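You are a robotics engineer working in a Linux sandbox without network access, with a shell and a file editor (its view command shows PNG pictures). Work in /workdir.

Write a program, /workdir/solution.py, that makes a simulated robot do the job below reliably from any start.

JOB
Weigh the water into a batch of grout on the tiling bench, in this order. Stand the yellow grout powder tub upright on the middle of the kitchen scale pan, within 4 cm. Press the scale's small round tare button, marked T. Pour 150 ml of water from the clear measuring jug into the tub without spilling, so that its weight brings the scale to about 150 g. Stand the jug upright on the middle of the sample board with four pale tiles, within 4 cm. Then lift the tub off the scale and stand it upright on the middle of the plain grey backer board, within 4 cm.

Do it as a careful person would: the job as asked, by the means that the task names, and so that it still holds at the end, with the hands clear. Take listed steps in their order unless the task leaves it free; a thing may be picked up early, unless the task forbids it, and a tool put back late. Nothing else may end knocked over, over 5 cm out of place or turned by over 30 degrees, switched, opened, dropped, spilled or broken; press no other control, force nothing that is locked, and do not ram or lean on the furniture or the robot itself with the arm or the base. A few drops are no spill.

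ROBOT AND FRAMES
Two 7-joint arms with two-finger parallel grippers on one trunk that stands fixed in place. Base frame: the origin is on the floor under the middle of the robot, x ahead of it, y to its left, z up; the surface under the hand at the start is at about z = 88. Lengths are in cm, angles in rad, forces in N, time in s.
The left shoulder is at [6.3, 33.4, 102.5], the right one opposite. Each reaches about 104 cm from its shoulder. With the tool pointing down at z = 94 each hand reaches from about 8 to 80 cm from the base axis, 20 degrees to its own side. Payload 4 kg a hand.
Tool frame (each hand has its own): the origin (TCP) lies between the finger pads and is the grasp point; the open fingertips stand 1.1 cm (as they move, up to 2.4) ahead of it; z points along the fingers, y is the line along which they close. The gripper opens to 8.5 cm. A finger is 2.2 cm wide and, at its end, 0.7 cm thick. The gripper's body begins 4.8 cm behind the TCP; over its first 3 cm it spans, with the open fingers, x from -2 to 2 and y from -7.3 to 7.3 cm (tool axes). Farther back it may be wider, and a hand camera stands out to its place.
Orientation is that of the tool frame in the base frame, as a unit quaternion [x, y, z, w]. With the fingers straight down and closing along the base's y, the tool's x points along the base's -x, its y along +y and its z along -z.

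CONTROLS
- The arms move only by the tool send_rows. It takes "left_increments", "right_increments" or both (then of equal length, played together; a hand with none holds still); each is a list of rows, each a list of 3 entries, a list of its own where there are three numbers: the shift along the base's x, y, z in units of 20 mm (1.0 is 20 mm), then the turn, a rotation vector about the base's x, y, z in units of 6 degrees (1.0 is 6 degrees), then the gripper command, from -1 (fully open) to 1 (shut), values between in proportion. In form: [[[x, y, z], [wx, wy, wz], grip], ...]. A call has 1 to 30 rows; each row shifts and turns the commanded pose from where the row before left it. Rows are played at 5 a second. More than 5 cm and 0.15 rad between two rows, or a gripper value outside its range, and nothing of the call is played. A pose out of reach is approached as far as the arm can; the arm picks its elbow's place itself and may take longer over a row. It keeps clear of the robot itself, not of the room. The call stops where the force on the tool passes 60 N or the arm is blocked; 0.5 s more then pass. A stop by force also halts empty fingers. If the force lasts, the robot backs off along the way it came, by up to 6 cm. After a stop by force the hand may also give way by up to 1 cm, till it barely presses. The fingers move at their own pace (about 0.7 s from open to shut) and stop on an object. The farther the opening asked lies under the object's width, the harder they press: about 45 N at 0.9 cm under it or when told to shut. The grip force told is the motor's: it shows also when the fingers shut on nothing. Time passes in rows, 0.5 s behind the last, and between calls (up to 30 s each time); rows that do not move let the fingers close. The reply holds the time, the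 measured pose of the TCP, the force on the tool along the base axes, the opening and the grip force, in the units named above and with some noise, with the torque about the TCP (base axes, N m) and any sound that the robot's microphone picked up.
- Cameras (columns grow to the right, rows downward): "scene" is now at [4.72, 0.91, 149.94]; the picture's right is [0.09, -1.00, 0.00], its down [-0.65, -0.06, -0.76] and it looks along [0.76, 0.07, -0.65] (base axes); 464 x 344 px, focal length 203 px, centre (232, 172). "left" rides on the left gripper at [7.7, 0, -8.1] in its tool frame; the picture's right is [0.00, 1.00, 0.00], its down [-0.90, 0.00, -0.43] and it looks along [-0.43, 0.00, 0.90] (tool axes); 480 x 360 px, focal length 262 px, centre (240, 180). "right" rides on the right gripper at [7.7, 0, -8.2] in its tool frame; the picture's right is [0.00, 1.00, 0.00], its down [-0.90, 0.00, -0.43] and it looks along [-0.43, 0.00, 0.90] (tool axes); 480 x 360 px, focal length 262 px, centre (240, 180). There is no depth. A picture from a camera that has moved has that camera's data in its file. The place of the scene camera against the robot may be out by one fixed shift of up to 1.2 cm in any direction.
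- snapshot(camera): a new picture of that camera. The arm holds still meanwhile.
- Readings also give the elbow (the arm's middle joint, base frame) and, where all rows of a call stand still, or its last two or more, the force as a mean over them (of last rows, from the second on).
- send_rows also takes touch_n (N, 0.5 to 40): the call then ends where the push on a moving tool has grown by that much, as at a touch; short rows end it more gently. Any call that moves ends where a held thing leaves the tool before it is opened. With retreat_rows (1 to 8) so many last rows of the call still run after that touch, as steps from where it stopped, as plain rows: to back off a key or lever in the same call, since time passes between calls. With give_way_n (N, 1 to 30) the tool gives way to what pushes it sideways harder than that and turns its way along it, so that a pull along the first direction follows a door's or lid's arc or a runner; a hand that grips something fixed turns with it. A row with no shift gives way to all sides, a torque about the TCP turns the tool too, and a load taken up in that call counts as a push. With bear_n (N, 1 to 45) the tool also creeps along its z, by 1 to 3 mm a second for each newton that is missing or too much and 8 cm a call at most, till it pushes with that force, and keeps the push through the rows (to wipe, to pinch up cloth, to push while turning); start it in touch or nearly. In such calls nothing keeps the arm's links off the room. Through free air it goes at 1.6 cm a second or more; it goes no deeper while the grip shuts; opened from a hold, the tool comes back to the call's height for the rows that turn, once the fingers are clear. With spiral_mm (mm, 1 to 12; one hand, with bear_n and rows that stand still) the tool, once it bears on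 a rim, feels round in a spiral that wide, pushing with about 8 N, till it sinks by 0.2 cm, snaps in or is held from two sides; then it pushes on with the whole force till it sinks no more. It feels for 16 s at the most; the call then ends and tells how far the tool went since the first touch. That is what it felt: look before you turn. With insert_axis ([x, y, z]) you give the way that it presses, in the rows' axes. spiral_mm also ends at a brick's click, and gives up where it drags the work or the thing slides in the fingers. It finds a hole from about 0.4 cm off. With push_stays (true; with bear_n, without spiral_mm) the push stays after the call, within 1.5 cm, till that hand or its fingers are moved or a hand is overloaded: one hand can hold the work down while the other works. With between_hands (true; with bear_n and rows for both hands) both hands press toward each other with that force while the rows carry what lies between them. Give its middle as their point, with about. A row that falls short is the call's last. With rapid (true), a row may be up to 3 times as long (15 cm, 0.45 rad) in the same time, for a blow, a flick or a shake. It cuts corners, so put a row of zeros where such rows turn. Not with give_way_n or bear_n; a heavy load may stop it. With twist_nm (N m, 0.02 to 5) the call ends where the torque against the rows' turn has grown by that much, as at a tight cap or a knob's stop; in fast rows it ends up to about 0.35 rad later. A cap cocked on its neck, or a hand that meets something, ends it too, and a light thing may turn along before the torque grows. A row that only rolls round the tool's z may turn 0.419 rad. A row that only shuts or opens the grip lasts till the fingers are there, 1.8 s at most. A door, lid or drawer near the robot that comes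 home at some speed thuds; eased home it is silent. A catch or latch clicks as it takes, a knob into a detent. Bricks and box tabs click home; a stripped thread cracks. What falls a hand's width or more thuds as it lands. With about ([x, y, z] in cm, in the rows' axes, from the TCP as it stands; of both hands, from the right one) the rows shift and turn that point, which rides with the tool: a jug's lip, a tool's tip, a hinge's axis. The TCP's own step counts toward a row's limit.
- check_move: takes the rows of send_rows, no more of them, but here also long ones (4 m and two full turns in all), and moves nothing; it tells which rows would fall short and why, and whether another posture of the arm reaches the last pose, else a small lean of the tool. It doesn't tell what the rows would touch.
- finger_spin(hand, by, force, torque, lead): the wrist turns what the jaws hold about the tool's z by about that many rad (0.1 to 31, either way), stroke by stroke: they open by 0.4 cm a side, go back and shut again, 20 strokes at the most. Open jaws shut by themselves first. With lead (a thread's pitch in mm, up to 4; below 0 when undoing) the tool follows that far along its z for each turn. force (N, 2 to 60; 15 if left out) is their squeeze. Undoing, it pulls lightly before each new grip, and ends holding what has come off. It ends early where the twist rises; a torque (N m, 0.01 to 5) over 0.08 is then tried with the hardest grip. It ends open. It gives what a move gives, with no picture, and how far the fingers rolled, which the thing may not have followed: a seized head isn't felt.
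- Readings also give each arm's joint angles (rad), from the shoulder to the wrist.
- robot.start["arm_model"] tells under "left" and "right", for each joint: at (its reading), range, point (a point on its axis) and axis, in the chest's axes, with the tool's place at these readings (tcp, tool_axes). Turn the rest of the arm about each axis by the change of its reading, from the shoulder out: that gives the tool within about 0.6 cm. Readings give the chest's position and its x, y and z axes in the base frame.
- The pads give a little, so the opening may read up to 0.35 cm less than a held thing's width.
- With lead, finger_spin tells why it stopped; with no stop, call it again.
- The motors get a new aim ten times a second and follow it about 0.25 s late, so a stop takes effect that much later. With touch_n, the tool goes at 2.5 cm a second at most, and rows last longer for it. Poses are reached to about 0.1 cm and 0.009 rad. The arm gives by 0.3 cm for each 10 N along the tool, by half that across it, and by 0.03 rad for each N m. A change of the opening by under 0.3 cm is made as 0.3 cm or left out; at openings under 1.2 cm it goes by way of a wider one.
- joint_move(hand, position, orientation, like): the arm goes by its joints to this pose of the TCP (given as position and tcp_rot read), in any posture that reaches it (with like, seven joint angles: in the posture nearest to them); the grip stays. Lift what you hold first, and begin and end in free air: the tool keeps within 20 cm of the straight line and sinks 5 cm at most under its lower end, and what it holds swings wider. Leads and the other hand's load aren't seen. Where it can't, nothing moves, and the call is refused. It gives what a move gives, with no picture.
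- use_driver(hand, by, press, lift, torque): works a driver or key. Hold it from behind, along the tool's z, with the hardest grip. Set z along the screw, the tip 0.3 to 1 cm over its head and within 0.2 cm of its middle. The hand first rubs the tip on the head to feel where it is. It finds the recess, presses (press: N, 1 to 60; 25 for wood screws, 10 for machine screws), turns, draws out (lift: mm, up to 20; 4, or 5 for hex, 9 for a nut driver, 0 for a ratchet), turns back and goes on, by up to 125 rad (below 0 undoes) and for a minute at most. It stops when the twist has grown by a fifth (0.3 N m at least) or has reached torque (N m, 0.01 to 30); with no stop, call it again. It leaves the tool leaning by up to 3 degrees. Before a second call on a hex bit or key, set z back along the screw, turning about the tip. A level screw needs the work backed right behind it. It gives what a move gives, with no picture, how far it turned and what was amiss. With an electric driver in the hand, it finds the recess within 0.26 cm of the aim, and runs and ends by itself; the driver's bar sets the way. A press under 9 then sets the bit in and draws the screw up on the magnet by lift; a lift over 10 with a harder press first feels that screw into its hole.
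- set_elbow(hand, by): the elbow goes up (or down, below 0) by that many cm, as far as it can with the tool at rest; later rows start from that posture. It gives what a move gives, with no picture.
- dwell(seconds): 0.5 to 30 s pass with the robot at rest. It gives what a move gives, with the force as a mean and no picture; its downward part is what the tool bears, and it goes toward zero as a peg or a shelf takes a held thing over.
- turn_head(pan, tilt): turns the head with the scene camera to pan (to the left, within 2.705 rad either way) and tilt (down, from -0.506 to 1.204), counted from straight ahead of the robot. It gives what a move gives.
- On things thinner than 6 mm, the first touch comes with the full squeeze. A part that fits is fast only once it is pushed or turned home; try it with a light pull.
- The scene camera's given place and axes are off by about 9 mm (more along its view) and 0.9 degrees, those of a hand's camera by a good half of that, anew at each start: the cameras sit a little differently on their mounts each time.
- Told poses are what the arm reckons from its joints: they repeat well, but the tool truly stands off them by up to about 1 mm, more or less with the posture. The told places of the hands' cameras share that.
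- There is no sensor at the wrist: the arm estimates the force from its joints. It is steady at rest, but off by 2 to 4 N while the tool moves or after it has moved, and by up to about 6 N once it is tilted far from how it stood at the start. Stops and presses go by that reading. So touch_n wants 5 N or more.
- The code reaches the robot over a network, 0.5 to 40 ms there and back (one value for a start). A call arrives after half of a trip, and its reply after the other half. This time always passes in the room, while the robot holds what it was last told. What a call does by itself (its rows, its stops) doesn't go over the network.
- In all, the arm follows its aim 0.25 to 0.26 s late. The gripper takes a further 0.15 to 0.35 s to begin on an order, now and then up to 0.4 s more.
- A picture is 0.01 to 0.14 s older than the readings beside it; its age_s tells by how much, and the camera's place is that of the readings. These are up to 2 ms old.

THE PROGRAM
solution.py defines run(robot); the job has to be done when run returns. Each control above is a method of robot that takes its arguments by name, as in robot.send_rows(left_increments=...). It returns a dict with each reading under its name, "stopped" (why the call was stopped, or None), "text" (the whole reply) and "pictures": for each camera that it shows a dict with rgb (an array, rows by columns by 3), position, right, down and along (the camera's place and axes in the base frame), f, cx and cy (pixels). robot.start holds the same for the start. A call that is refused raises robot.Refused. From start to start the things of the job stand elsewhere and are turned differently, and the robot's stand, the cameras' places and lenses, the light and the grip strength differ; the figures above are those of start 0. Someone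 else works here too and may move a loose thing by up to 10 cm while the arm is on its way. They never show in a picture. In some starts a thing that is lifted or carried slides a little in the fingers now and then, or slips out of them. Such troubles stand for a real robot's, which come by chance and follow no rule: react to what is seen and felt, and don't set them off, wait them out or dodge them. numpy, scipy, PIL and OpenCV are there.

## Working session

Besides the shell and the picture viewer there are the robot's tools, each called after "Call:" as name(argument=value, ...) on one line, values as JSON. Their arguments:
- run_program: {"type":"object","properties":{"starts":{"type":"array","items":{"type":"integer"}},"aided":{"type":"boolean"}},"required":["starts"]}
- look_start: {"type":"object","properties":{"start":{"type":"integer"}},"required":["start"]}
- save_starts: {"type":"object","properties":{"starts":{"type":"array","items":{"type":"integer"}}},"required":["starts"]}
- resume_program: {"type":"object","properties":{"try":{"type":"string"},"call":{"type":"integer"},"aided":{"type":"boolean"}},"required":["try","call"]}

Start 0 reads:
time: 0.0
left_position: [37.06, 6.43, 121.09]
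left_tcp_rot: [0.0, 1.0, 0.0, 0.0]
left_wrist_force: [0.0, 0.0, 0.0]
left_moment: [0.0, 0.0, 0.0]
left_opening: 8.53
left_grasp_force: 0.0
left_joint angles: [0.681, 0.258, -0.037, 1.026, 0.01, 1.857, 2.429]
left_elbow: [14.7, 26.69, 143.21]
right_position: [32.21, -19.45, 121.09]
right_tcp_rot: [0.0, 1.0, 0.0, 0.0]
right_wrist_force: [0.0, 0.0, 0.0]
right_moment: [0.0, 0.0, 0.0]
right_opening: 8.53
right_grasp_force: 0.1
right_joint angles: [0.894, -0.038, 0.4, 1.365, 0.016, 1.812, 2.651]
right_elbow: [5.59, -34.39, 144.51]
chest position: [0.01, -0.01, 102.47]
chest axes: [[1.0, 0.0, 0.0], [0.0, 1.0, 0.0], [0.0, 0.0, 1.0]]
head pan, tilt: [0.089, 0.705]
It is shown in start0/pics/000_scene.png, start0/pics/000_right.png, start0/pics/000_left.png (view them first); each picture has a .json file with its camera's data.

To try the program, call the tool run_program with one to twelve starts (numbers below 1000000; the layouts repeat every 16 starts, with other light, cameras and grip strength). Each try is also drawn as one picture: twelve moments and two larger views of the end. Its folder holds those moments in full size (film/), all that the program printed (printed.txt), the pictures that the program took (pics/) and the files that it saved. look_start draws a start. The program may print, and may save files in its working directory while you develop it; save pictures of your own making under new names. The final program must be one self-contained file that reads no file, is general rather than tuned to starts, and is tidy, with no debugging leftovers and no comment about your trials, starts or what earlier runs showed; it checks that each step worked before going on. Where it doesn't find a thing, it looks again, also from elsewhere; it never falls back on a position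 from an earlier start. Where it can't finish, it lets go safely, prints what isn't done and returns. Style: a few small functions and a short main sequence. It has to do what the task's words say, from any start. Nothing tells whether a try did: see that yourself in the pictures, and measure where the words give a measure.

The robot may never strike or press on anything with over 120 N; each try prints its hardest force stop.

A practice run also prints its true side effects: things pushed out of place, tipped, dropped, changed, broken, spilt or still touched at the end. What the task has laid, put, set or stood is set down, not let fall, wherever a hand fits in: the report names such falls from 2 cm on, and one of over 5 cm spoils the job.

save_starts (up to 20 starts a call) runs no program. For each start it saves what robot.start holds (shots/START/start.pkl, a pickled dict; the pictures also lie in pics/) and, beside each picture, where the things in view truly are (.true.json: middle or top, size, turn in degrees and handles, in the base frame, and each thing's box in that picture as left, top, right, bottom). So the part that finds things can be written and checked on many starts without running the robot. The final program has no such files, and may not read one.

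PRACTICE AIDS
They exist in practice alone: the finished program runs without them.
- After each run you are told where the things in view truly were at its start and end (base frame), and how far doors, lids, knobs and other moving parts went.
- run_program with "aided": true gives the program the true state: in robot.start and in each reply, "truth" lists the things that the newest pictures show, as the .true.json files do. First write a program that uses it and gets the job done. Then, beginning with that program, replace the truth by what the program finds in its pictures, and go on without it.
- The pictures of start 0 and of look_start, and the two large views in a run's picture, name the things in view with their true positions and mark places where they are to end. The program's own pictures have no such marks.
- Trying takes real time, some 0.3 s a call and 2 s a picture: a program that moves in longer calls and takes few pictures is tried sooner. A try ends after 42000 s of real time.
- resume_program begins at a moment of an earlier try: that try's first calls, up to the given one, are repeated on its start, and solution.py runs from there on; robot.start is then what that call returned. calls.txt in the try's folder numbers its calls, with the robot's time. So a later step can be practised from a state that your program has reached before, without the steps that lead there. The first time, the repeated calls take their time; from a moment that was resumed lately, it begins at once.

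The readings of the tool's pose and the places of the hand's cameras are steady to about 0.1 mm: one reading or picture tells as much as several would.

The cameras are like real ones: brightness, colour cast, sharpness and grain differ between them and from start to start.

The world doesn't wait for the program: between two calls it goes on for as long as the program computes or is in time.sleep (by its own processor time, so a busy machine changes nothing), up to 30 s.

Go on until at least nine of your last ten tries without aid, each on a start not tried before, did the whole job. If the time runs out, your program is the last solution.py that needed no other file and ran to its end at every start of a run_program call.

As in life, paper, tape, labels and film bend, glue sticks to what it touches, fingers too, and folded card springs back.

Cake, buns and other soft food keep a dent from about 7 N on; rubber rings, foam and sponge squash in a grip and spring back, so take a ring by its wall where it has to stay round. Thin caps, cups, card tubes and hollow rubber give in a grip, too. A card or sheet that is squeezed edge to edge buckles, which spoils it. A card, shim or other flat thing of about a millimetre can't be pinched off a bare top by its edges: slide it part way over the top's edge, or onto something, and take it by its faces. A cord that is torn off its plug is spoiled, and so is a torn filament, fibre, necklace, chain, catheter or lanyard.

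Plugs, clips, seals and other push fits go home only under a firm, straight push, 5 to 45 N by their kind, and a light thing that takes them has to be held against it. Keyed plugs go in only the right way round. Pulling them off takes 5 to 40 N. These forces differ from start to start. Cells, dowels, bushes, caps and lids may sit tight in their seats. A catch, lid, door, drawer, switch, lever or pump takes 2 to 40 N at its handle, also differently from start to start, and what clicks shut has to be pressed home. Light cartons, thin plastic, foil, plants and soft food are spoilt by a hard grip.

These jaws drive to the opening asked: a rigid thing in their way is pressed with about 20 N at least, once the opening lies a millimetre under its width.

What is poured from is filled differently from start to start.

```bash
cd /workdir; ls -laR . | head -50; for f in start0/pics/*.json; do echo $f; cat $f; echo; done; nproc; free -g; python3 -V; pip list 2>/dev/null
```

```text
.:
total 16
drwxr-xr-x  4 agent agent 4096 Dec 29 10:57 .
drwxr-xr-x 22 root  root  4096 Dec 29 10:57 ..
drwxr-xr-x  2 agent agent 4096 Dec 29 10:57 pics
drwxr-xr-x  3 agent agent 4096 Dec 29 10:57 start0

./pics:
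total 8
drwxr-xr-x 2 agent agent 4096 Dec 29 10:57 .
drwxr-xr-x 4 agent agent 4096 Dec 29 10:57 ..

./start0:
total 12
drwxr-xr-x 3 agent agent 4096 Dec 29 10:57 .
drwxr-xr-x 4 agent agent 4096 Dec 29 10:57 ..
drwxr-xr-x 2 agent agent 4096 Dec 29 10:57 pics

./start0/pics:
total 732
drwxr-xr-x 2 agent agent   4096 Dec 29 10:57 .
drwxr-xr-x 3 agent agent   4096 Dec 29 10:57 ..
-rw-r--r-- 1 agent agent    192 Jan  1  1970 000_left.json
-rw-r--r-- 1 agent agent 243298 Jan  1  1970 000_left.png
-rw-r--r-- 1 agent agent    193 Jan  1  1970 000_right.json
-rw-r--r-- 1 agent agent 246494 Jan  1  1970 000_right.png
-rw-r--r-- 1 agent agent    194 Jan  1  1970 000_scene.json
-rw-r--r-- 1 agent agent 230124 Jan  1  1970 000_scene.png
start0/pics/000_left.json
{"position": [29.32, 6.45, 129.15], "right": [0.0015, 1.0, 0.0012], "down": [0.9038, -0.0018, 0.4278], "along": [0.4278, 0.0005, -0.9038], "f": 262.2, "cx": 240.0, "cy": 180.0, "age_s": 0.055}
start0/pics/000_right.json
{"position": [24.45, -19.5, 129.34], "right": [0.0007, 1.0, 0.0011], "down": [0.9037, -0.0011, 0.4282], "along": [0.4282, 0.0006, -0.9037], "f": 262.2, "cx": 240.0, "cy": 180.0, "age_s": 0.039}
start0/pics/000_scene.json
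{"position": [4.72, 0.91, 149.94], "right": [0.0883, -0.9961, 0.0], "down": [-0.6456, -0.0572, -0.7615], "along": [0.7585, 0.0672, -0.6482], "f": 202.9, "cx": 232.0, "cy": 172.0, "age_s": 0.054}
2
               total        used        free      shared  buff/cache   available
Mem:               3           0           3           0           0           3
Swap:              0           0           0
Python 3.13.15
```

View /workdir/start0/pics/000_scene.png

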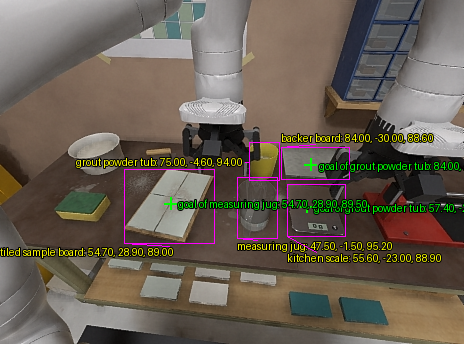

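View /workdir/start0/pics/000_right.png

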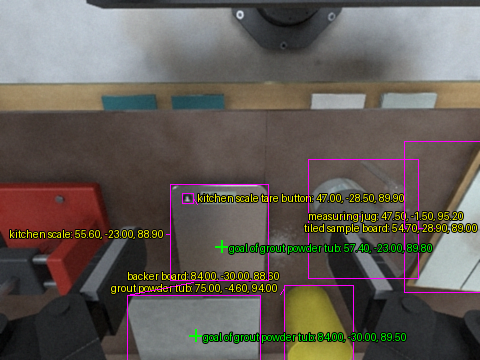

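View /workdir/start0/pics/000_left.png

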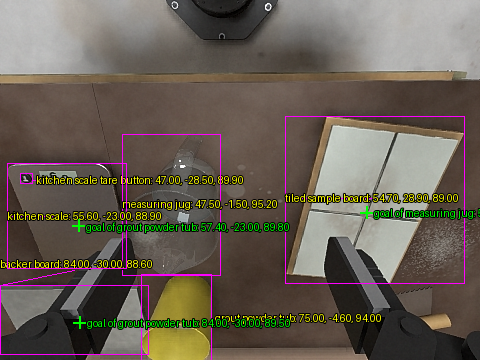

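Call:
save_starts(starts=[0,1,2,3,4,5,6,7,8,9,10,11,12,13,14,15])

```text
shots/0: start.pkl, pics/000_scene.true.json, pics/000_right.true.json, pics/000_left.true.json
shots/1: start.pkl, pics/000_scene.true.json, pics/000_right.true.json, pics/000_left.true.json
shots/2: start.pkl, pics/000_scene.true.json, pics/000_right.true.json, pics/000_left.true.json
shots/3: start.pkl, pics/000_scene.true.json, pics/000_right.true.json, pics/000_left.true.json
shots/4: start.pkl, pics/000_scene.true.json, pics/000_right.true.json, pics/000_left.true.json
shots/5: start.pkl, pics/000_scene.true.json, pics/000_right.true.json, pics/000_left.true.json
shots/6: start.pkl, pics/000_scene.true.json, pics/000_right.true.json, pics/000_left.true.json
shots/7: start.pkl, pics/000_scene.true.json, pics/000_right.true.json, pics/000_left.true.json
shots/8: start.pkl, pics/000_scene.true.json, pics/000_right.true.json, pics/000_left.true.json
shots/9: start.pkl, pics/000_scene.true.json, pics/000_right.true.json, pics/000_left.true.json
shots/10: start.pkl, pics/000_scene.true.json, pics/000_right.true.json, pics/000_left.true.json
shots/11: start.pkl, pics/000_scene.true.json, pics/000_right.true.json, pics/000_left.true.json
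shots/12: start.pkl, pics/000_scene.true.json, pics/000_right.true.json, pics/000_left.true.json
shots/13: start.pkl, pics/000_scene.true.json, pics/000_right.true.json, pics/000_left.true.json
shots/14: start.pkl, pics/000_scene.true.json, pics/000_right.true.json, pics/000_left.true.json
shots/15: start.pkl, pics/000_scene.true.json, pics/000_right.true.json, pics/000_left.true.json
```

```bash
cd /workdir; ls shots/0 shots/0/pics; cat shots/0/pics/000_scene.true.json; echo; cat shots/0/pics/000_left.true.json; echo; python3 -c "
import pickle,pprint
d=pickle.load(open('shots/0/start.pkl','rb'))
for k,v in d.items():
    if k=='pictures':
        for c,p in v.items(): print(c,{a:(b if a!='rgb' else b.shape) for a,b in p.items()})
    else: print(k); pprint.pprint(v,width=200)
import numpy,scipy,cv2,PIL
print(numpy.__version__,scipy.__version__,cv2.__version__,PIL.__version__)
"
```

```text
shots/0:
pics
start.pkl

shots/0/pics:
000_left.json
000_left.png
000_left.true.json
000_right.json
000_right.png
000_right.true.json
000_scene.json
000_scene.png
000_scene.true.json
{"time_s": 0.0, "things": [{"name": "grout powder tub", "centre": [75.0, -4.6, 94.0], "size": [12.0, 11.7, 12.0], "yaw": 49.0, "tilt": 0, "foot_top_z": [88.0, 100.0], "box": [249, 142, 279, 180]}, {"name": "kitchen scale pan", "top": [57.4, -23.0, 89.8], "size": [14.6, 14.0], "yaw": -90.0}, {"name": "kitchen scale tare button", "centre": [47.0, -28.5, 89.9], "handles": [[47.0, -28.5, 90.1]], "moves": "slides", "axis": [0.0, 0.0, -1.0], "now": -0.0, "shut_open": [0.0, 0.2]}, {"name": "measuring jug", "centre": [47.5, -1.5, 95.2], "size": [17.3, 12.0, 14.5], "yaw": 166.0, "tilt": 0, "foot_top_z": [88.0, 102.5], "handles": [[39.7, 0.5, 96.0]], "box": [237, 177, 277, 238]}, {"name": "tiled sample board", "centre":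 [54.7, 28.9, 89.0], "size": [32.0, 22.0, 2.0], "yaw": -7.0, "tilt": 0, "foot_top_z": [88.0, 90.0], "box": [124, 169, 214, 243]}, {"name": "backer board", "centre": [84.0, -30.0, 88.6], "size": [30.0, 22.0, 1.2], "yaw": 90.0, "tilt": 0, "foot_top_z": [88.0, 89.2], "box": [281, 147, 349, 179]}, {"name": "kitchen scale", "centre": [55.6, -23.0, 88.9], "size": [17.0, 22.0, 1.8], "yaw": -90.0, "tilt": 0, "foot_top_z": [88.0, 89.8], "box": [287, 184, 345, 236]}]}
{"time_s": 0.0, "things": [{"name": "grout powder tub", "centre": [75.0, -4.6, 94.0], "size": [12.0, 11.7, 12.0], "yaw": 49.0, "tilt": 0, "foot_top_z": [88.0, 100.0], "box": [141, 274, 211, 360]}, {"name": "kitchen scale pan", "top": [57.4, -23.0, 89.8], "size": [14.6, 14.0], "yaw": -90.0}, {"name": "kitchen scale tare button", "centre": [47.0, -28.5, 89.9], "handles": [[47.0, -28.5, 90.1]], "moves": "slides", "axis": [0.0, 0.0, -1.0], "now": -0.0, "shut_open": [0.0, 0.2], "box": [20, 173, 32, 183]}, {"name": "measuring jug", "centre": [47.5, -1.5, 95.2], "size": [17.3, 12.0, 14.5], "yaw": 166.0, "tilt": 0, "foot_top_z": [88.0, 102.5], "handles": [[39.7, 0.5, 96.0]], "box": [122, 134, 220, 275]}, {"name": "tiled sample board", "centre": [54.7, 28.9, 89.0], "size": [32.0, 22.0, 2.0], "yaw": -7.0, "tilt": 0, "foot_top_z": [88.0, 90.0], "box": [285, 116, 464, 283]}, {"name": "backer board", "centre": [84.0, -30.0, 88.6], "size": [30.0, 22.0, 1.2], "yaw": 90.0, "tilt": 0, "foot_top_z": [88.0, 89.2], "box": [0, 285, 148, 354]}, {"name": "kitchen scale", "centre": [55.6, -23.0, 88.9], "size": [17.0, 22.0, 1.8], "yaw": -90.0, "tilt": 0, "foot_top_z": [88.0, 89.8], "box": [7, 163, 126, 268]}]}
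stopped
None
text
('time: 0.0\n'
 'left_position: [37.06, 6.43, 121.09]\n'
 'left_tcp_rot: [0.0, 1.0, 0.0, 0.0]\n'
 'left_wrist_force: [0.0, 0.0, 0.0]\n'
 'left_moment: [0.0, 0.0, 0.0]\n'
 'left_opening: 8.53\n'
 'left_grasp_force: 0.0\n'
 'left_joint angles: [0.681, 0.258, -0.037, 1.026, 0.01, 1.857, 2.429]\n'
 'left_elbow: [14.7, 26.69, 143.21]\n'
 'right_position: [32.21, -19.45, 121.09]\n'
 'right_tcp_rot: [0.0, 1.0, 0.0, 0.0]\n'
 'right_wrist_force: [0.0, 0.0, 0.0]\n'
 'right_moment: [0.0, 0.0, 0.0]\n'
 'right_opening: 8.53\n'
 'right_grasp_force: 0.1\n'
 'right_joint angles: [0.894, -0.038, 0.4, 1.365, 0.016, 1.812, 2.651]\n'
 'right_elbow: [5.59, -34.39, 144.51]\n'
 'chest position: [0.01, -0.01, 102.47]\n'
 'chest axes: [[1.0, 0.0, 0.0], [0.0, 1.0, 0.0], [0.0, 0.0, 1.0]]\n'
 'head pan, tilt: [0.089, 0.705]')
time
0.0
left_position
[37.06, 6.43, 121.09]
left_tcp_rot
[0.0, 1.0, 0.0, 0.0]
left_wrist_force
[0.0, 0.0, 0.0]
left_moment
[0.0, 0.0, 0.0]
left_opening
8.53
left_grasp_force
0.0
left_joint angles
[0.681, 0.258, -0.037, 1.026, 0.01, 1.857, 2.429]
left_elbow
[14.7, 26.69, 143.21]
right_position
[32.21, -19.45, 121.09]
right_tcp_rot
[0.0, 1.0, 0.0, 0.0]
right_wrist_force
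[0.0, 0.0, 0.0]
right_moment
[0.0, 0.0, 0.0]
right_opening
8.53
right_grasp_force
0.1
right_joint angles
[0.894, -0.038, 0.4, 1.365, 0.016, 1.812, 2.651]
right_elbow
[5.59, -34.39, 144.51]
chest position
[0.01, -0.01, 102.47]
chest axes
[[1.0, 0.0, 0.0], [0.0, 1.0, 0.0], [0.0, 0.0, 1.0]]
head pan, tilt
[0.089, 0.705]
scene {'position': array([  4.72,   0.91, 149.94]), 'right': array([ 0.0883, -0.9961,  0.    ]), 'down': array([-0.6456, -0.0572, -0.7615]), 'along': array([ 0.7585,  0.0672, -0.6482]), 'f': 202.9, 'cx': 232.0, 'cy': 172.0, 'age_s': 0.054, 'rgb': (344, 464, 3)}
right {'position': array([ 24.45, -19.5 , 129.34]), 'right': array([7.0e-04, 1.0e+00, 1.1e-03]), 'down': array([ 0.9037, -0.0011,  0.4282]), 'along': array([ 4.282e-01,  6.000e-04, -9.037e-01]), 'f': 262.2, 'cx': 240.0, 'cy': 180.0, 'age_s': 0.039, 'rgb': (360, 480, 3)}
left {'position': array([ 29.32,   6.45, 129.15]), 'right': array([0.0015, 1.    , 0.0012]), 'down': array([ 0.9038, -0.0018,  0.4278]), 'along': array([ 4.278e-01,  5.000e-04, -9.038e-01]), 'f': 262.2, 'cx': 240.0, 'cy': 180.0, 'age_s': 0.055, 'rgb': (360, 480, 3)}
arm_model
{'left': {'at': [0.67998, 0.25866, -0.03683, 1.02608, 0.00977, 1.85703, 2.42915],
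          'axis': [[0.0, 0.0, -1.0], [0.6288, 0.7775, 0.0], [0.1989, -0.1608, 0.9667], [0.6561, 0.7546, -0.0094], [0.7257, -0.6274, 0.2824], [0.6541, 0.7564, -0.0001], [-0.0001, -0.0001, -1.0]],
          'point': [[6.0, 33.0, -12.84], [6.34, 33.42, 0.0], [10.92, 30.53, 20.34], [14.69, 26.67, 40.68], [29.4, 13.11, 46.57], [37.07, 6.45, 49.57], [37.06, 6.43, 32.82]],
          'range': [[-3.05433, 3.05433], [-2.19911, 2.19911], [-3.05433, 3.05433], [0.03491, 2.53073], [-3.05433, 3.05433], [-2.04204, 2.04204], [-3.05433, 3.05433]],
          'slides': [False, False, False, False, False, False, False],
          'tcp': [37.06, 6.43, 18.62],
          'tool_axes': [[-1.0, 0.0004, 0.0001], [0.0004, 1.0, -0.0001], [-0.0001, -0.0001, -1.0]]},
 'right': {'at': [0.89343, -0.03857, 0.39916, 1.36502, 0.01553, 1.81165, 2.65081],
           'axis': [[0.0, 0.0, 1.0], [-0.7793, 0.6267, 0.0], [0.0241, 0.03, -0.9993], [-0.4746, 0.8801, 0.015], [-0.8564, -0.4577, -0.2389], [-0.4713, 0.882, -0.0002], [-0.0004, 0.0, 1.0]],
           'point': [[6.0, -33.0, -12.84], [6.42, -33.34, 0.0], [6.41, -34.37, 21.02], [5.6, -34.44, 42.05], [23.15, -24.34, 47.04], [32.21, -19.47, 49.57], [32.21, -19.46, 32.83]],
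           'range': [[-3.05433, 3.05433], [-2.19911, 2.19911], [-3.05433, 3.05433], [0.03491, 2.53073], [-3.05433, 3.05433], [-2.04204, 2.04204], [-3.05433, 3.05433]],
           'slides': [False, False, False, False, False, False, False],
           'tcp': [32.21, -19.46, 18.62],
           'tool_axes': [[-1.0, -0.0001, -0.0004], [-0.0001, 1.0, 0.0], [0.0004, 0.0, -1.0]]}}
2.3.5 1.16.1 4.12.0 12.3.0
```

```bash
cd /workdir; mkdir -p dev; cat > dev/tab.py <<'E'
import json,pickle,sys
import numpy as np
from PIL import Image
for s in range(16):
    d=pickle.load(open(f'shots/{s}/start.pkl','rb'))
    T={}
    for c in ('scene','left','right'):
        for t in json.load(open(f'shots/{s}/pics/000_{c}.true.json'))['things']: T[t['name']]=t
    print('start',s,d['left_position'],d['right_position'],d['chest position'],d['head pan, tilt'],d['pictures']['scene']['position'],d['pictures']['scene']['f'],d['pictures']['left']['f'],d['pictures']['right']['f'])
    for n,t in T.items(): print('   ',n,t.get('centre',t.get('top')),t.get('size'),t.get('yaw'),t.get('handles',''),t.get('foot_top_z',''))
for k in range(4):
    im=Image.new('RGB',(928*2,688*2))
    for i in range(4):
        d=pickle.load(open(f'shots/{4*k+i}/start.pkl','rb'))
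        im.paste(Image.fromarray(d['pictures']['scene']['rgb']).resize((928,688),Image.BICUBIC),((i%2)*928,(i//2)*688))
    im.save(f'dev/scene{k}.png')
E
python3 dev/tab.py
```

```text
start 0 [37.06, 6.43, 121.09] [32.21, -19.45, 121.09] [0.01, -0.01, 102.47] [0.089, 0.705] [  4.72   0.91 149.94] 202.9 262.2 262.2
    grout powder tub [75.0, -4.6, 94.0] [12.0, 11.7, 12.0] 49.0  [88.0, 100.0]
    kitchen scale pan [57.4, -23.0, 89.8] [14.6, 14.0] -90.0  
    kitchen scale tare button [47.0, -28.5, 89.9] None None [[47.0, -28.5, 90.1]] 
    measuring jug [47.5, -1.5, 95.2] [17.3, 12.0, 14.5] 166.0 [[39.7, 0.5, 96.0]] [88.0, 102.5]
    tiled sample board [54.7, 28.9, 89.0] [32.0, 22.0, 2.0] -7.0  [88.0, 90.0]
    backer board [84.0, -30.0, 88.6] [30.0, 22.0, 1.2] 90.0  [88.0, 89.2]
    kitchen scale [55.6, -23.0, 88.9] [17.0, 22.0, 1.8] -90.0  [88.0, 89.8]
start 1 [34.78, 52.94, 121.07] [33.44, -17.19, 121.12] [-0.0, -0.01, 102.47] [-0.054, 0.935] [  3.21  -0.48 147.72] 184.8 262.2 262.2
    grout powder tub [73.4, 7.8, 94.0] [12.0, 11.7, 12.0] 94.0  [88.0, 100.0]
    kitchen scale pan [47.4, -29.2, 89.8] [14.6, 14.0] -90.0  
    kitchen scale tare button [37.0, -34.7, 89.9] None None [[37.0, -34.7, 90.1]] 
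    measuring jug [41.6, -7.5, 95.2] [17.3, 12.0, 14.5] -37.0 [[48.0, -12.3, 96.0]] [88.0, 102.5]
    tiled sample board [48.1, 26.4, 89.0] [32.0, 22.0, 2.0] -84.0  [88.0, 90.0]
    backer board [75.0, -30.8, 88.6] [30.0, 22.0, 1.2] 73.0  [88.0, 89.2]
    grout sponge [42.0, 60.0, 90.5] None None  
    kitchen scale [45.6, -29.2, 88.9] [17.0, 22.0, 1.8] -90.0  [88.0, 89.8]
    tile snapper carriage [49.6, -53.0, 100.6] None None [[49.6, -53.0, 107.5]] 
start 2 [39.0, 44.51, 121.04] [33.53, -31.47, 121.1] [-0.01, -0.0, 102.48] [-0.052, 0.984] [  2.83  -0.44 147.31] 197.3 262.2 262.2
    grout powder tub [71.0, -16.7, 94.0] [12.0, 11.7, 12.0] 155.0  [88.0, 100.0]
    kitchen scale pan [42.4, -39.8, 89.8] [14.6, 14.0] -90.0  
    kitchen scale tare button [32.0, -45.3, 89.9] None None [[32.0, -45.3, 90.1]] 
    measuring jug [40.1, -19.3, 95.2] [17.3, 12.0, 14.5] 40.0 [[46.3, -14.1, 96.0]] [88.0, 102.5]
    tiled sample board [34.4, 31.9, 89.0] [32.0, 22.0, 2.0] 5.0  [88.0, 90.0]
    backer board [70.8, -55.1, 88.6] [30.0, 22.0, 1.2] -101.0  [88.0, 89.2]
    grout sponge [37.0, 55.0, 90.5] None None  
    kitchen scale [40.6, -39.8, 88.9] [17.0, 22.0, 1.8] -90.0  [88.0, 89.8]
    tile snapper carriage [44.6, -58.0, 100.6] None None [[44.6, -58.0, 107.5]] 
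    corner fixing block [74.6, -40.4, 122.2] [4.0, 2.0, 2.0] -89.0  [121.2, 123.2]
    scoring wheel [44.6, -58.0, 94.4] None None  
    lever connector [71.7, -52.0, 121.7] [3.0, 2.0, 1.0] 2.0  [121.2, 122.2]
    notched trowel [64.6, 26.2, 91.0] [12.0, 9.0, 6.1] 105.0  [88.0, 94.1]
start 3 [47.44, 56.25, 121.11] [30.07, -22.59, 126.75] [0.01, -0.02, 102.47] [-0.056, 0.817] [  4.06  -0.54 148.81] 231.8 262.2 262.2
    grout powder tub [80.3, 3.2, 94.0] [12.0, 11.7, 12.0] 90.0  [88.0, 100.0]
    kitchen scale pan [47.4, -32.2, 89.8] [14.6, 14.0] -90.0  
    kitchen scale tare button [37.0, -37.7, 89.9] None None [[37.0, -37.7, 90.1]] 
    measuring jug [37.4, -14.1, 95.2] [17.3, 12.0, 14.5] -176.0 [[29.4, -14.7, 96.0]] [88.0, 102.5]
    tiled sample board [46.2, 16.8, 89.0] [32.0, 22.0, 2.0] 81.0  [88.0, 90.0]
    backer board [74.0, -39.2, 88.6] [30.0, 22.0, 1.2] 90.0  [88.0, 89.2]
    grout sponge [42.0, 60.0, 90.5] None None  
    adhesive tub [69.6, 70.0, 93.3] [20.6, 20.1, 10.6] -90.0  [88.0, 98.6]
    kitchen scale [45.6, -32.2, 88.9] [17.0, 22.0, 1.8] -90.0  [88.0, 89.8]
    notched trowel [69.6, 33.8, 91.0] [12.0, 9.0, 6.1] 105.0  [88.0, 94.1]
    tile snapper carriage [49.6, -53.0, 100.6] None None [[49.6, -53.0, 107.5]] 
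start 4 [36.37, 9.9, 121.06] [34.09, -15.87, 121.12] [-0.0, -0.0, 102.49] [0.063, 0.916] [  3.35   0.57 147.89] 212.0 262.2 262.2
    grout powder tub [76.2, 1.4, 94.0] [12.0, 11.7, 12.0] 38.0  [88.0, 100.0]
    kitchen scale pan [42.4, -16.9, 89.8] [14.6, 14.0] -90.0  
    kitchen scale tare button [32.0, -22.4, 89.9] None None [[32.0, -22.4, 90.1]] 
    measuring jug [38.8, 5.9, 95.2] [17.3, 12.0, 14.5] 12.0 [[46.7, 7.6, 96.0]] [88.0, 102.5]
    tiled sample board [36.5, 36.5, 89.0] [32.0, 22.0, 2.0] -174.0  [88.0, 90.0]
    backer board [70.5, -42.1, 88.6] [30.0, 22.0, 1.2] -85.0  [88.0, 89.2]
    kitchen scale [40.6, -16.9, 88.9] [17.0, 22.0, 1.8] -90.0  [88.0, 89.8]
    tile snapper carriage [44.6, -53.0, 100.6] None None [[44.6, -53.0, 107.5]] 
start 5 [36.97, 6.88, 121.09] [26.33, -26.83, 126.87] [0.01, -0.0, 102.47] [-0.012, 0.922] [ 3.3200e+00 -1.0000e-01  1.4784e+02] 238.9 262.2 262.2
    grout powder tub [69.0, -4.5, 94.0] [12.0, 11.7, 12.0] -102.0  [88.0, 100.0]
    kitchen scale pan [47.4, -37.5, 89.8] [14.6, 14.0] -90.0  
    kitchen scale tare button [37.0, -43.0, 89.9] None None [[37.0, -43.0, 90.1]] 
    measuring jug [49.2, -10.5, 95.2] [17.3, 12.0, 14.5] -47.0 [[54.7, -16.3, 96.0]] [88.0, 102.5]
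    tiled sample board [37.8, 22.1, 89.0] [32.0, 22.0, 2.0] 78.0  [88.0, 90.0]
    backer board [71.4, -39.9, 88.6] [30.0, 22.0, 1.2] -79.0  [88.0, 89.2]
    kitchen scale [45.6, -37.5, 88.9] [17.0, 22.0, 1.8] -90.0  [88.0, 89.8]
start 6 [32.26, 56.15, 121.03] [32.82, -18.35, 121.1] [-0.01, -0.01, 102.48] [0.082, 0.855] [  3.79   0.78 148.47] 192.5 262.2 262.2
    grout powder tub [69.3, 20.3, 94.0] [12.0, 11.7, 12.0] -4.0  [88.0, 100.0]
    kitchen scale pan [52.4, -24.5, 89.8] [14.6, 14.0] -90.0  
    kitchen scale tare button [42.0, -30.0, 89.9] None None [[42.0, -30.0, 90.1]] 
    measuring jug [40.5, -4.4, 95.2] [17.3, 12.0, 14.5] 178.0 [[32.5, -4.1, 96.0]] [88.0, 102.5]
    tiled sample board [46.6, 25.5, 89.0] [32.0, 22.0, 2.0] 90.0  [88.0, 90.0]
    backer board [77.4, -19.9, 88.6] [30.0, 22.0, 1.2] 100.0  [88.0, 89.2]
    grout sponge [47.0, 65.0, 90.5] None None  
    kitchen scale [50.6, -24.5, 88.9] [17.0, 22.0, 1.8] -90.0  [88.0, 89.8]
    tile snapper carriage [54.6, -48.0, 100.6] None None [[54.6, -48.0, 107.5]] 
start 7 [36.15, 10.19, 121.08] [30.88, -21.62, 121.12] [0.0, -0.01, 102.49] [0.133, 0.831] [  3.9    1.26 148.68] 224.1 262.2 262.2
    grout powder tub [63.6, 0.1, 94.0] [12.0, 11.7, 12.0] -14.0  [88.0, 100.0]
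    kitchen scale pan [47.4, -26.7, 89.8] [14.6, 14.0] -90.0  
    kitchen scale tare button [37.0, -32.2, 89.9] None None [[37.0, -32.2, 90.1]] 
    measuring jug [38.9, -8.8, 95.2] [17.3, 12.0, 14.5] 164.0 [[31.2, -6.5, 96.0]] [88.0, 102.5]
    tiled sample board [41.6, 39.0, 89.0] [32.0, 22.0, 2.0] 13.0  [88.0, 90.0]
    backer board [72.6, -35.5, 88.6] [30.0, 22.0, 1.2] -95.0  [88.0, 89.2]
    kitchen scale [45.6, -26.7, 88.9] [17.0, 22.0, 1.8] -90.0  [88.0, 89.8]
    tile snapper carriage [49.6, -48.0, 100.6] None None [[49.6, -48.0, 107.5]] 
    scoring wheel [49.6, -48.0, 94.4] None None  
start 8 [35.01, 13.78, 121.04] [34.15, -15.76, 121.11] [-0.03, 0.01, 102.48] [0.154, 0.871] [  3.59   1.42 148.31] 222.1 262.2 262.2
    grout powder tub [83.5, 10.1, 94.0] [12.0, 11.7, 12.0] 57.0  [88.0, 100.0]
    kitchen scale pan [44.1, -23.0, 89.8] [14.6, 14.0] -90.0  
    kitchen scale tare button [33.7, -28.5, 89.9] None None [[33.7, -28.5, 90.1]] 
    measuring jug [38.6, -0.8, 95.2] [17.3, 12.0, 14.5] -145.0 [[32.0, -5.4, 96.0]] [88.0, 102.5]
    tiled sample board [36.9, 29.2, 89.0] [32.0, 22.0, 2.0] -86.0  [88.0, 90.0]
    backer board [70.7, -30.0, 88.6] [30.0, 22.0, 1.2] 90.0  [88.0, 89.2]
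    kitchen scale [42.3, -23.0, 88.9] [17.0, 22.0, 1.8] -90.0  [88.0, 89.8]
start 9 [37.49, 48.29, 121.13] [34.53, -30.5, 121.1] [0.01, -0.01, 102.48] [0.017, 0.784] [  4.3    0.17 149.15] 237.7 262.2 262.2
    grout powder tub [78.7, -11.0, 94.0] [12.0, 11.7, 12.0] -109.0  [88.0, 100.0]
    kitchen scale pan [47.4, -33.6, 89.8] [14.6, 14.0] -90.0  
    kitchen scale tare button [37.0, -39.1, 89.9] None None [[37.0, -39.1, 90.1]] 
    measuring jug [46.3, -12.7, 95.2] [17.3, 12.0, 14.5] 111.0 [[43.5, -5.2, 96.0]] [88.0, 102.5]
    tiled sample board [43.8, 21.5, 89.0] [32.0, 22.0, 2.0] -99.0  [88.0, 90.0]
    backer board [74.0, -40.6, 88.6] [30.0, 22.0, 1.2] 90.0  [88.0, 89.2]
    grout sponge [42.0, 60.0, 90.5] None None  
    kitchen scale [45.6, -33.6, 88.9] [17.0, 22.0, 1.8] -90.0  [88.0, 89.8]
    tile snapper carriage [49.6, -53.0, 100.6] None None [[49.6, -53.0, 107.5]] 
    scoring wheel [49.6, -53.0, 94.4] None None  
    corner fixing block [76.1, -35.4, 136.8] [4.0, 2.0, 2.0] -93.0  [135.8, 137.8]
    lever connector [76.7, -43.2, 129.0] [3.0, 2.0, 1.0] 2.0  [128.5, 129.5]
start 10 [45.75, 3.85, 121.13] [28.27, -24.81, 126.46] [-0.02, -0.03, 102.49] [0.035, 0.86] [  3.78   0.32 148.41] 232.0 262.2 262.2
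    grout powder tub [73.8, -10.0, 94.0] [12.0, 11.7, 12.0] -64.0  [88.0, 100.0]
    kitchen scale pan [47.4, -34.7, 89.8] [14.6, 14.0] -90.0  
    kitchen scale tare button [37.0, -40.2, 89.9] None None [[37.0, -40.2, 90.1]] 
    measuring jug [48.0, -12.6, 95.2] [17.3, 12.0, 14.5] 176.0 [[40.0, -12.0, 96.0]] [88.0, 102.5]
    tiled sample board [48.2, 25.4, 89.0] [32.0, 22.0, 2.0] -87.0  [88.0, 90.0]
    backer board [77.6, -39.2, 88.6] [30.0, 22.0, 1.2] 88.0  [88.0, 89.2]
    kitchen scale [45.6, -34.7, 88.9] [17.0, 22.0, 1.8] -90.0  [88.0, 89.8]
start 11 [45.79, 4.17, 121.17] [33.21, -31.8, 121.08] [-0.0, 0.01, 102.48] [-0.119, 0.866] [  3.68  -1.1  148.36] 182.5 262.2 262.2
    grout powder tub [77.0, -3.5, 94.0] [12.0, 11.7, 12.0] -86.0  [88.0, 100.0]
    kitchen scale pan [47.4, -38.7, 89.8] [14.6, 14.0] -90.0  
    kitchen scale tare button [37.0, -44.2, 89.9] None None [[37.0, -44.2, 90.1]] 
    measuring jug [52.4, -16.9, 95.2] [17.3, 12.0, 14.5] 144.0 [[45.9, -12.2, 96.0]] [88.0, 102.5]
    tiled sample board [40.1, 17.6, 89.0] [32.0, 22.0, 2.0] -62.0  [88.0, 90.0]
    backer board [71.8, -52.6, 88.6] [30.0, 22.0, 1.2] 101.0  [88.0, 89.2]
    kitchen scale [45.6, -38.7, 88.9] [17.0, 22.0, 1.8] -90.0  [88.0, 89.8]
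    tile snapper carriage [49.6, -58.0, 100.6] None None [[49.6, -58.0, 107.5]] 
    scoring wheel [49.6, -58.0, 94.4] None None  
    corner fixing block [76.1, -40.4, 129.5] [4.0, 2.0, 2.0] -87.0  [128.5, 130.5]
    notched trowel [69.6, 27.3, 91.0] [12.0, 9.0, 6.1] 105.0  [88.0, 94.1]
start 12 [34.7, 14.56, 121.12] [35.23, -13.28, 121.04] [-0.0, -0.01, 102.48] [0.175, 0.813] [  3.96   1.68 148.85] 227.1 262.2 262.2
    grout powder tub [82.2, 14.3, 94.0] [12.0, 11.7, 12.0] 10.0  [88.0, 100.0]
    kitchen scale pan [47.4, -12.6, 89.8] [14.6, 14.0] -90.0  
    kitchen scale tare button [37.0, -18.1, 89.9] None None [[37.0, -18.1, 90.1]] 
    measuring jug [43.2, 9.0, 95.2] [17.3, 12.0, 14.5] -147.0 [[36.4, 4.6, 96.0]] [88.0, 102.5]
    tiled sample board [41.6, 37.4, 89.0] [32.0, 22.0, 2.0] 90.0  [88.0, 90.0]
    backer board [76.8, -19.0, 88.6] [30.0, 22.0, 1.2] -99.0  [88.0, 89.2]
    kitchen scale [45.6, -12.6, 88.9] [17.0, 22.0, 1.8] -90.0  [88.0, 89.8]
    tile snapper carriage [49.6, -48.0, 100.6] None None [[49.6, -48.0, 107.5]] 
start 13 [35.2, 52.3, 121.13] [29.57, -23.2, 123.2] [0.0, 0.02, 102.48] [0.065, 0.805] [  4.14   0.63 148.94] 191.7 262.2 262.2
    grout powder tub [69.3, 1.4, 94.0] [12.0, 11.7, 12.0] 81.0  [88.0, 100.0]
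    kitchen scale pan [42.4, -27.8, 89.8] [14.6, 14.0] -90.0  
    kitchen scale tare button [32.0, -33.3, 89.9] None None [[32.0, -33.3, 90.1]] 
    measuring jug [43.5, 0.5, 95.2] [17.3, 12.0, 14.5] -82.0 [[44.5, -7.5, 96.0]] [88.0, 102.5]
    tiled sample board [39.5, 28.4, 89.0] [32.0, 22.0, 2.0] -93.0  [88.0, 90.0]
    backer board [67.3, -34.0, 88.6] [30.0, 22.0, 1.2] -77.0  [88.0, 89.2]
    grout sponge [37.0, 60.0, 90.5] None None  
    kitchen scale [40.6, -27.8, 88.9] [17.0, 22.0, 1.8] -90.0  [88.0, 89.8]
    tile snapper carriage [44.6, -53.0, 100.6] None None [[44.6, -53.0, 107.5]] 
    corner fixing block [71.1, -35.4, 129.5] [4.0, 2.0, 2.0] -87.0  [128.5, 130.5]
    notched trowel [64.6, 38.2, 91.0] [12.0, 9.0, 6.1] 105.0  [88.0, 94.1]
    scoring wheel [44.6, -53.0, 94.4] None None  
start 14 [35.37, 52.12, 121.13] [36.1, -28.49, 121.1] [0.0, -0.01, 102.49] [-0.037, 0.927] [  3.29  -0.33 147.8 ] 179.5 262.2 262.2
    grout powder tub [69.3, -2.0, 94.0] [12.0, 11.7, 12.0] 156.0  [88.0, 100.0]
    kitchen scale pan [42.4, -23.2, 89.8] [14.6, 14.0] -90.0  
    kitchen scale tare button [32.0, -28.7, 89.9] None None [[32.0, -28.7, 90.1]] 
    measuring jug [39.9, -0.7, 95.2] [17.3, 12.0, 14.5] -7.0 [[47.8, -1.6, 96.0]] [88.0, 102.5]
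    tiled sample board [35.3, 23.3, 89.0] [32.0, 22.0, 2.0] -168.0  [88.0, 90.0]
    backer board [71.9, -31.3, 88.6] [30.0, 22.0, 1.2] 83.0  [88.0, 89.2]
    grout sponge [37.0, 55.0, 90.5] None None  
    kitchen scale [40.6, -23.2, 88.9] [17.0, 22.0, 1.8] -90.0  [88.0, 89.8]
    tile snapper carriage [44.6, -58.0, 100.6] None None [[44.6, -58.0, 107.5]] 
    corner fixing block [74.5, -40.5, 129.5] [4.0, 2.0, 2.0] -89.0  [128.5, 130.5]
    lever connector [71.7, -48.2, 129.0] [3.0, 2.0, 1.0] 2.0  [128.5, 129.5]
    bottom left bits cabinet drawer [76.1, -40.5, 122.9] None None [[67.8, -40.5, 124.5]] 
    notched trowel [64.6, 42.8, 91.0] [12.0, 9.0, 6.1] 105.0  [88.0, 94.1]
    third left bits cabinet drawer [76.1, -40.5, 130.2] None None [[67.8, -40.5, 131.8]] 
start 15 [31.68, 20.23, 121.09] [36.68, -8.26, 121.04] [-0.01, 0.0, 102.48] [0.225, 0.81] [  3.89   2.17 148.9 ] 194.5 262.2 262.2
    grout powder tub [55.1, 12.3, 94.0] [12.0, 11.7, 12.0] 94.0  [88.0, 100.0]
    kitchen scale pan [47.4, -10.0, 89.8] [14.6, 14.0] -90.0  
    kitchen scale tare button [37.0, -15.5, 89.9] None None [[37.0, -15.5, 90.1]] 
    measuring jug [39.6, 12.1, 95.2] [17.3, 12.0, 14.5] -90.0 [[39.6, 4.0, 96.0]] [88.0, 102.5]
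    tiled sample board [39.6, 43.1, 89.0] [32.0, 22.0, 2.0] 174.0  [88.0, 90.0]
    backer board [74.1, -18.1, 88.6] [30.0, 22.0, 1.2] -103.0  [88.0, 89.2]
    kitchen scale [45.6, -10.0, 88.9] [17.0, 22.0, 1.8] -90.0  [88.0, 89.8]
```

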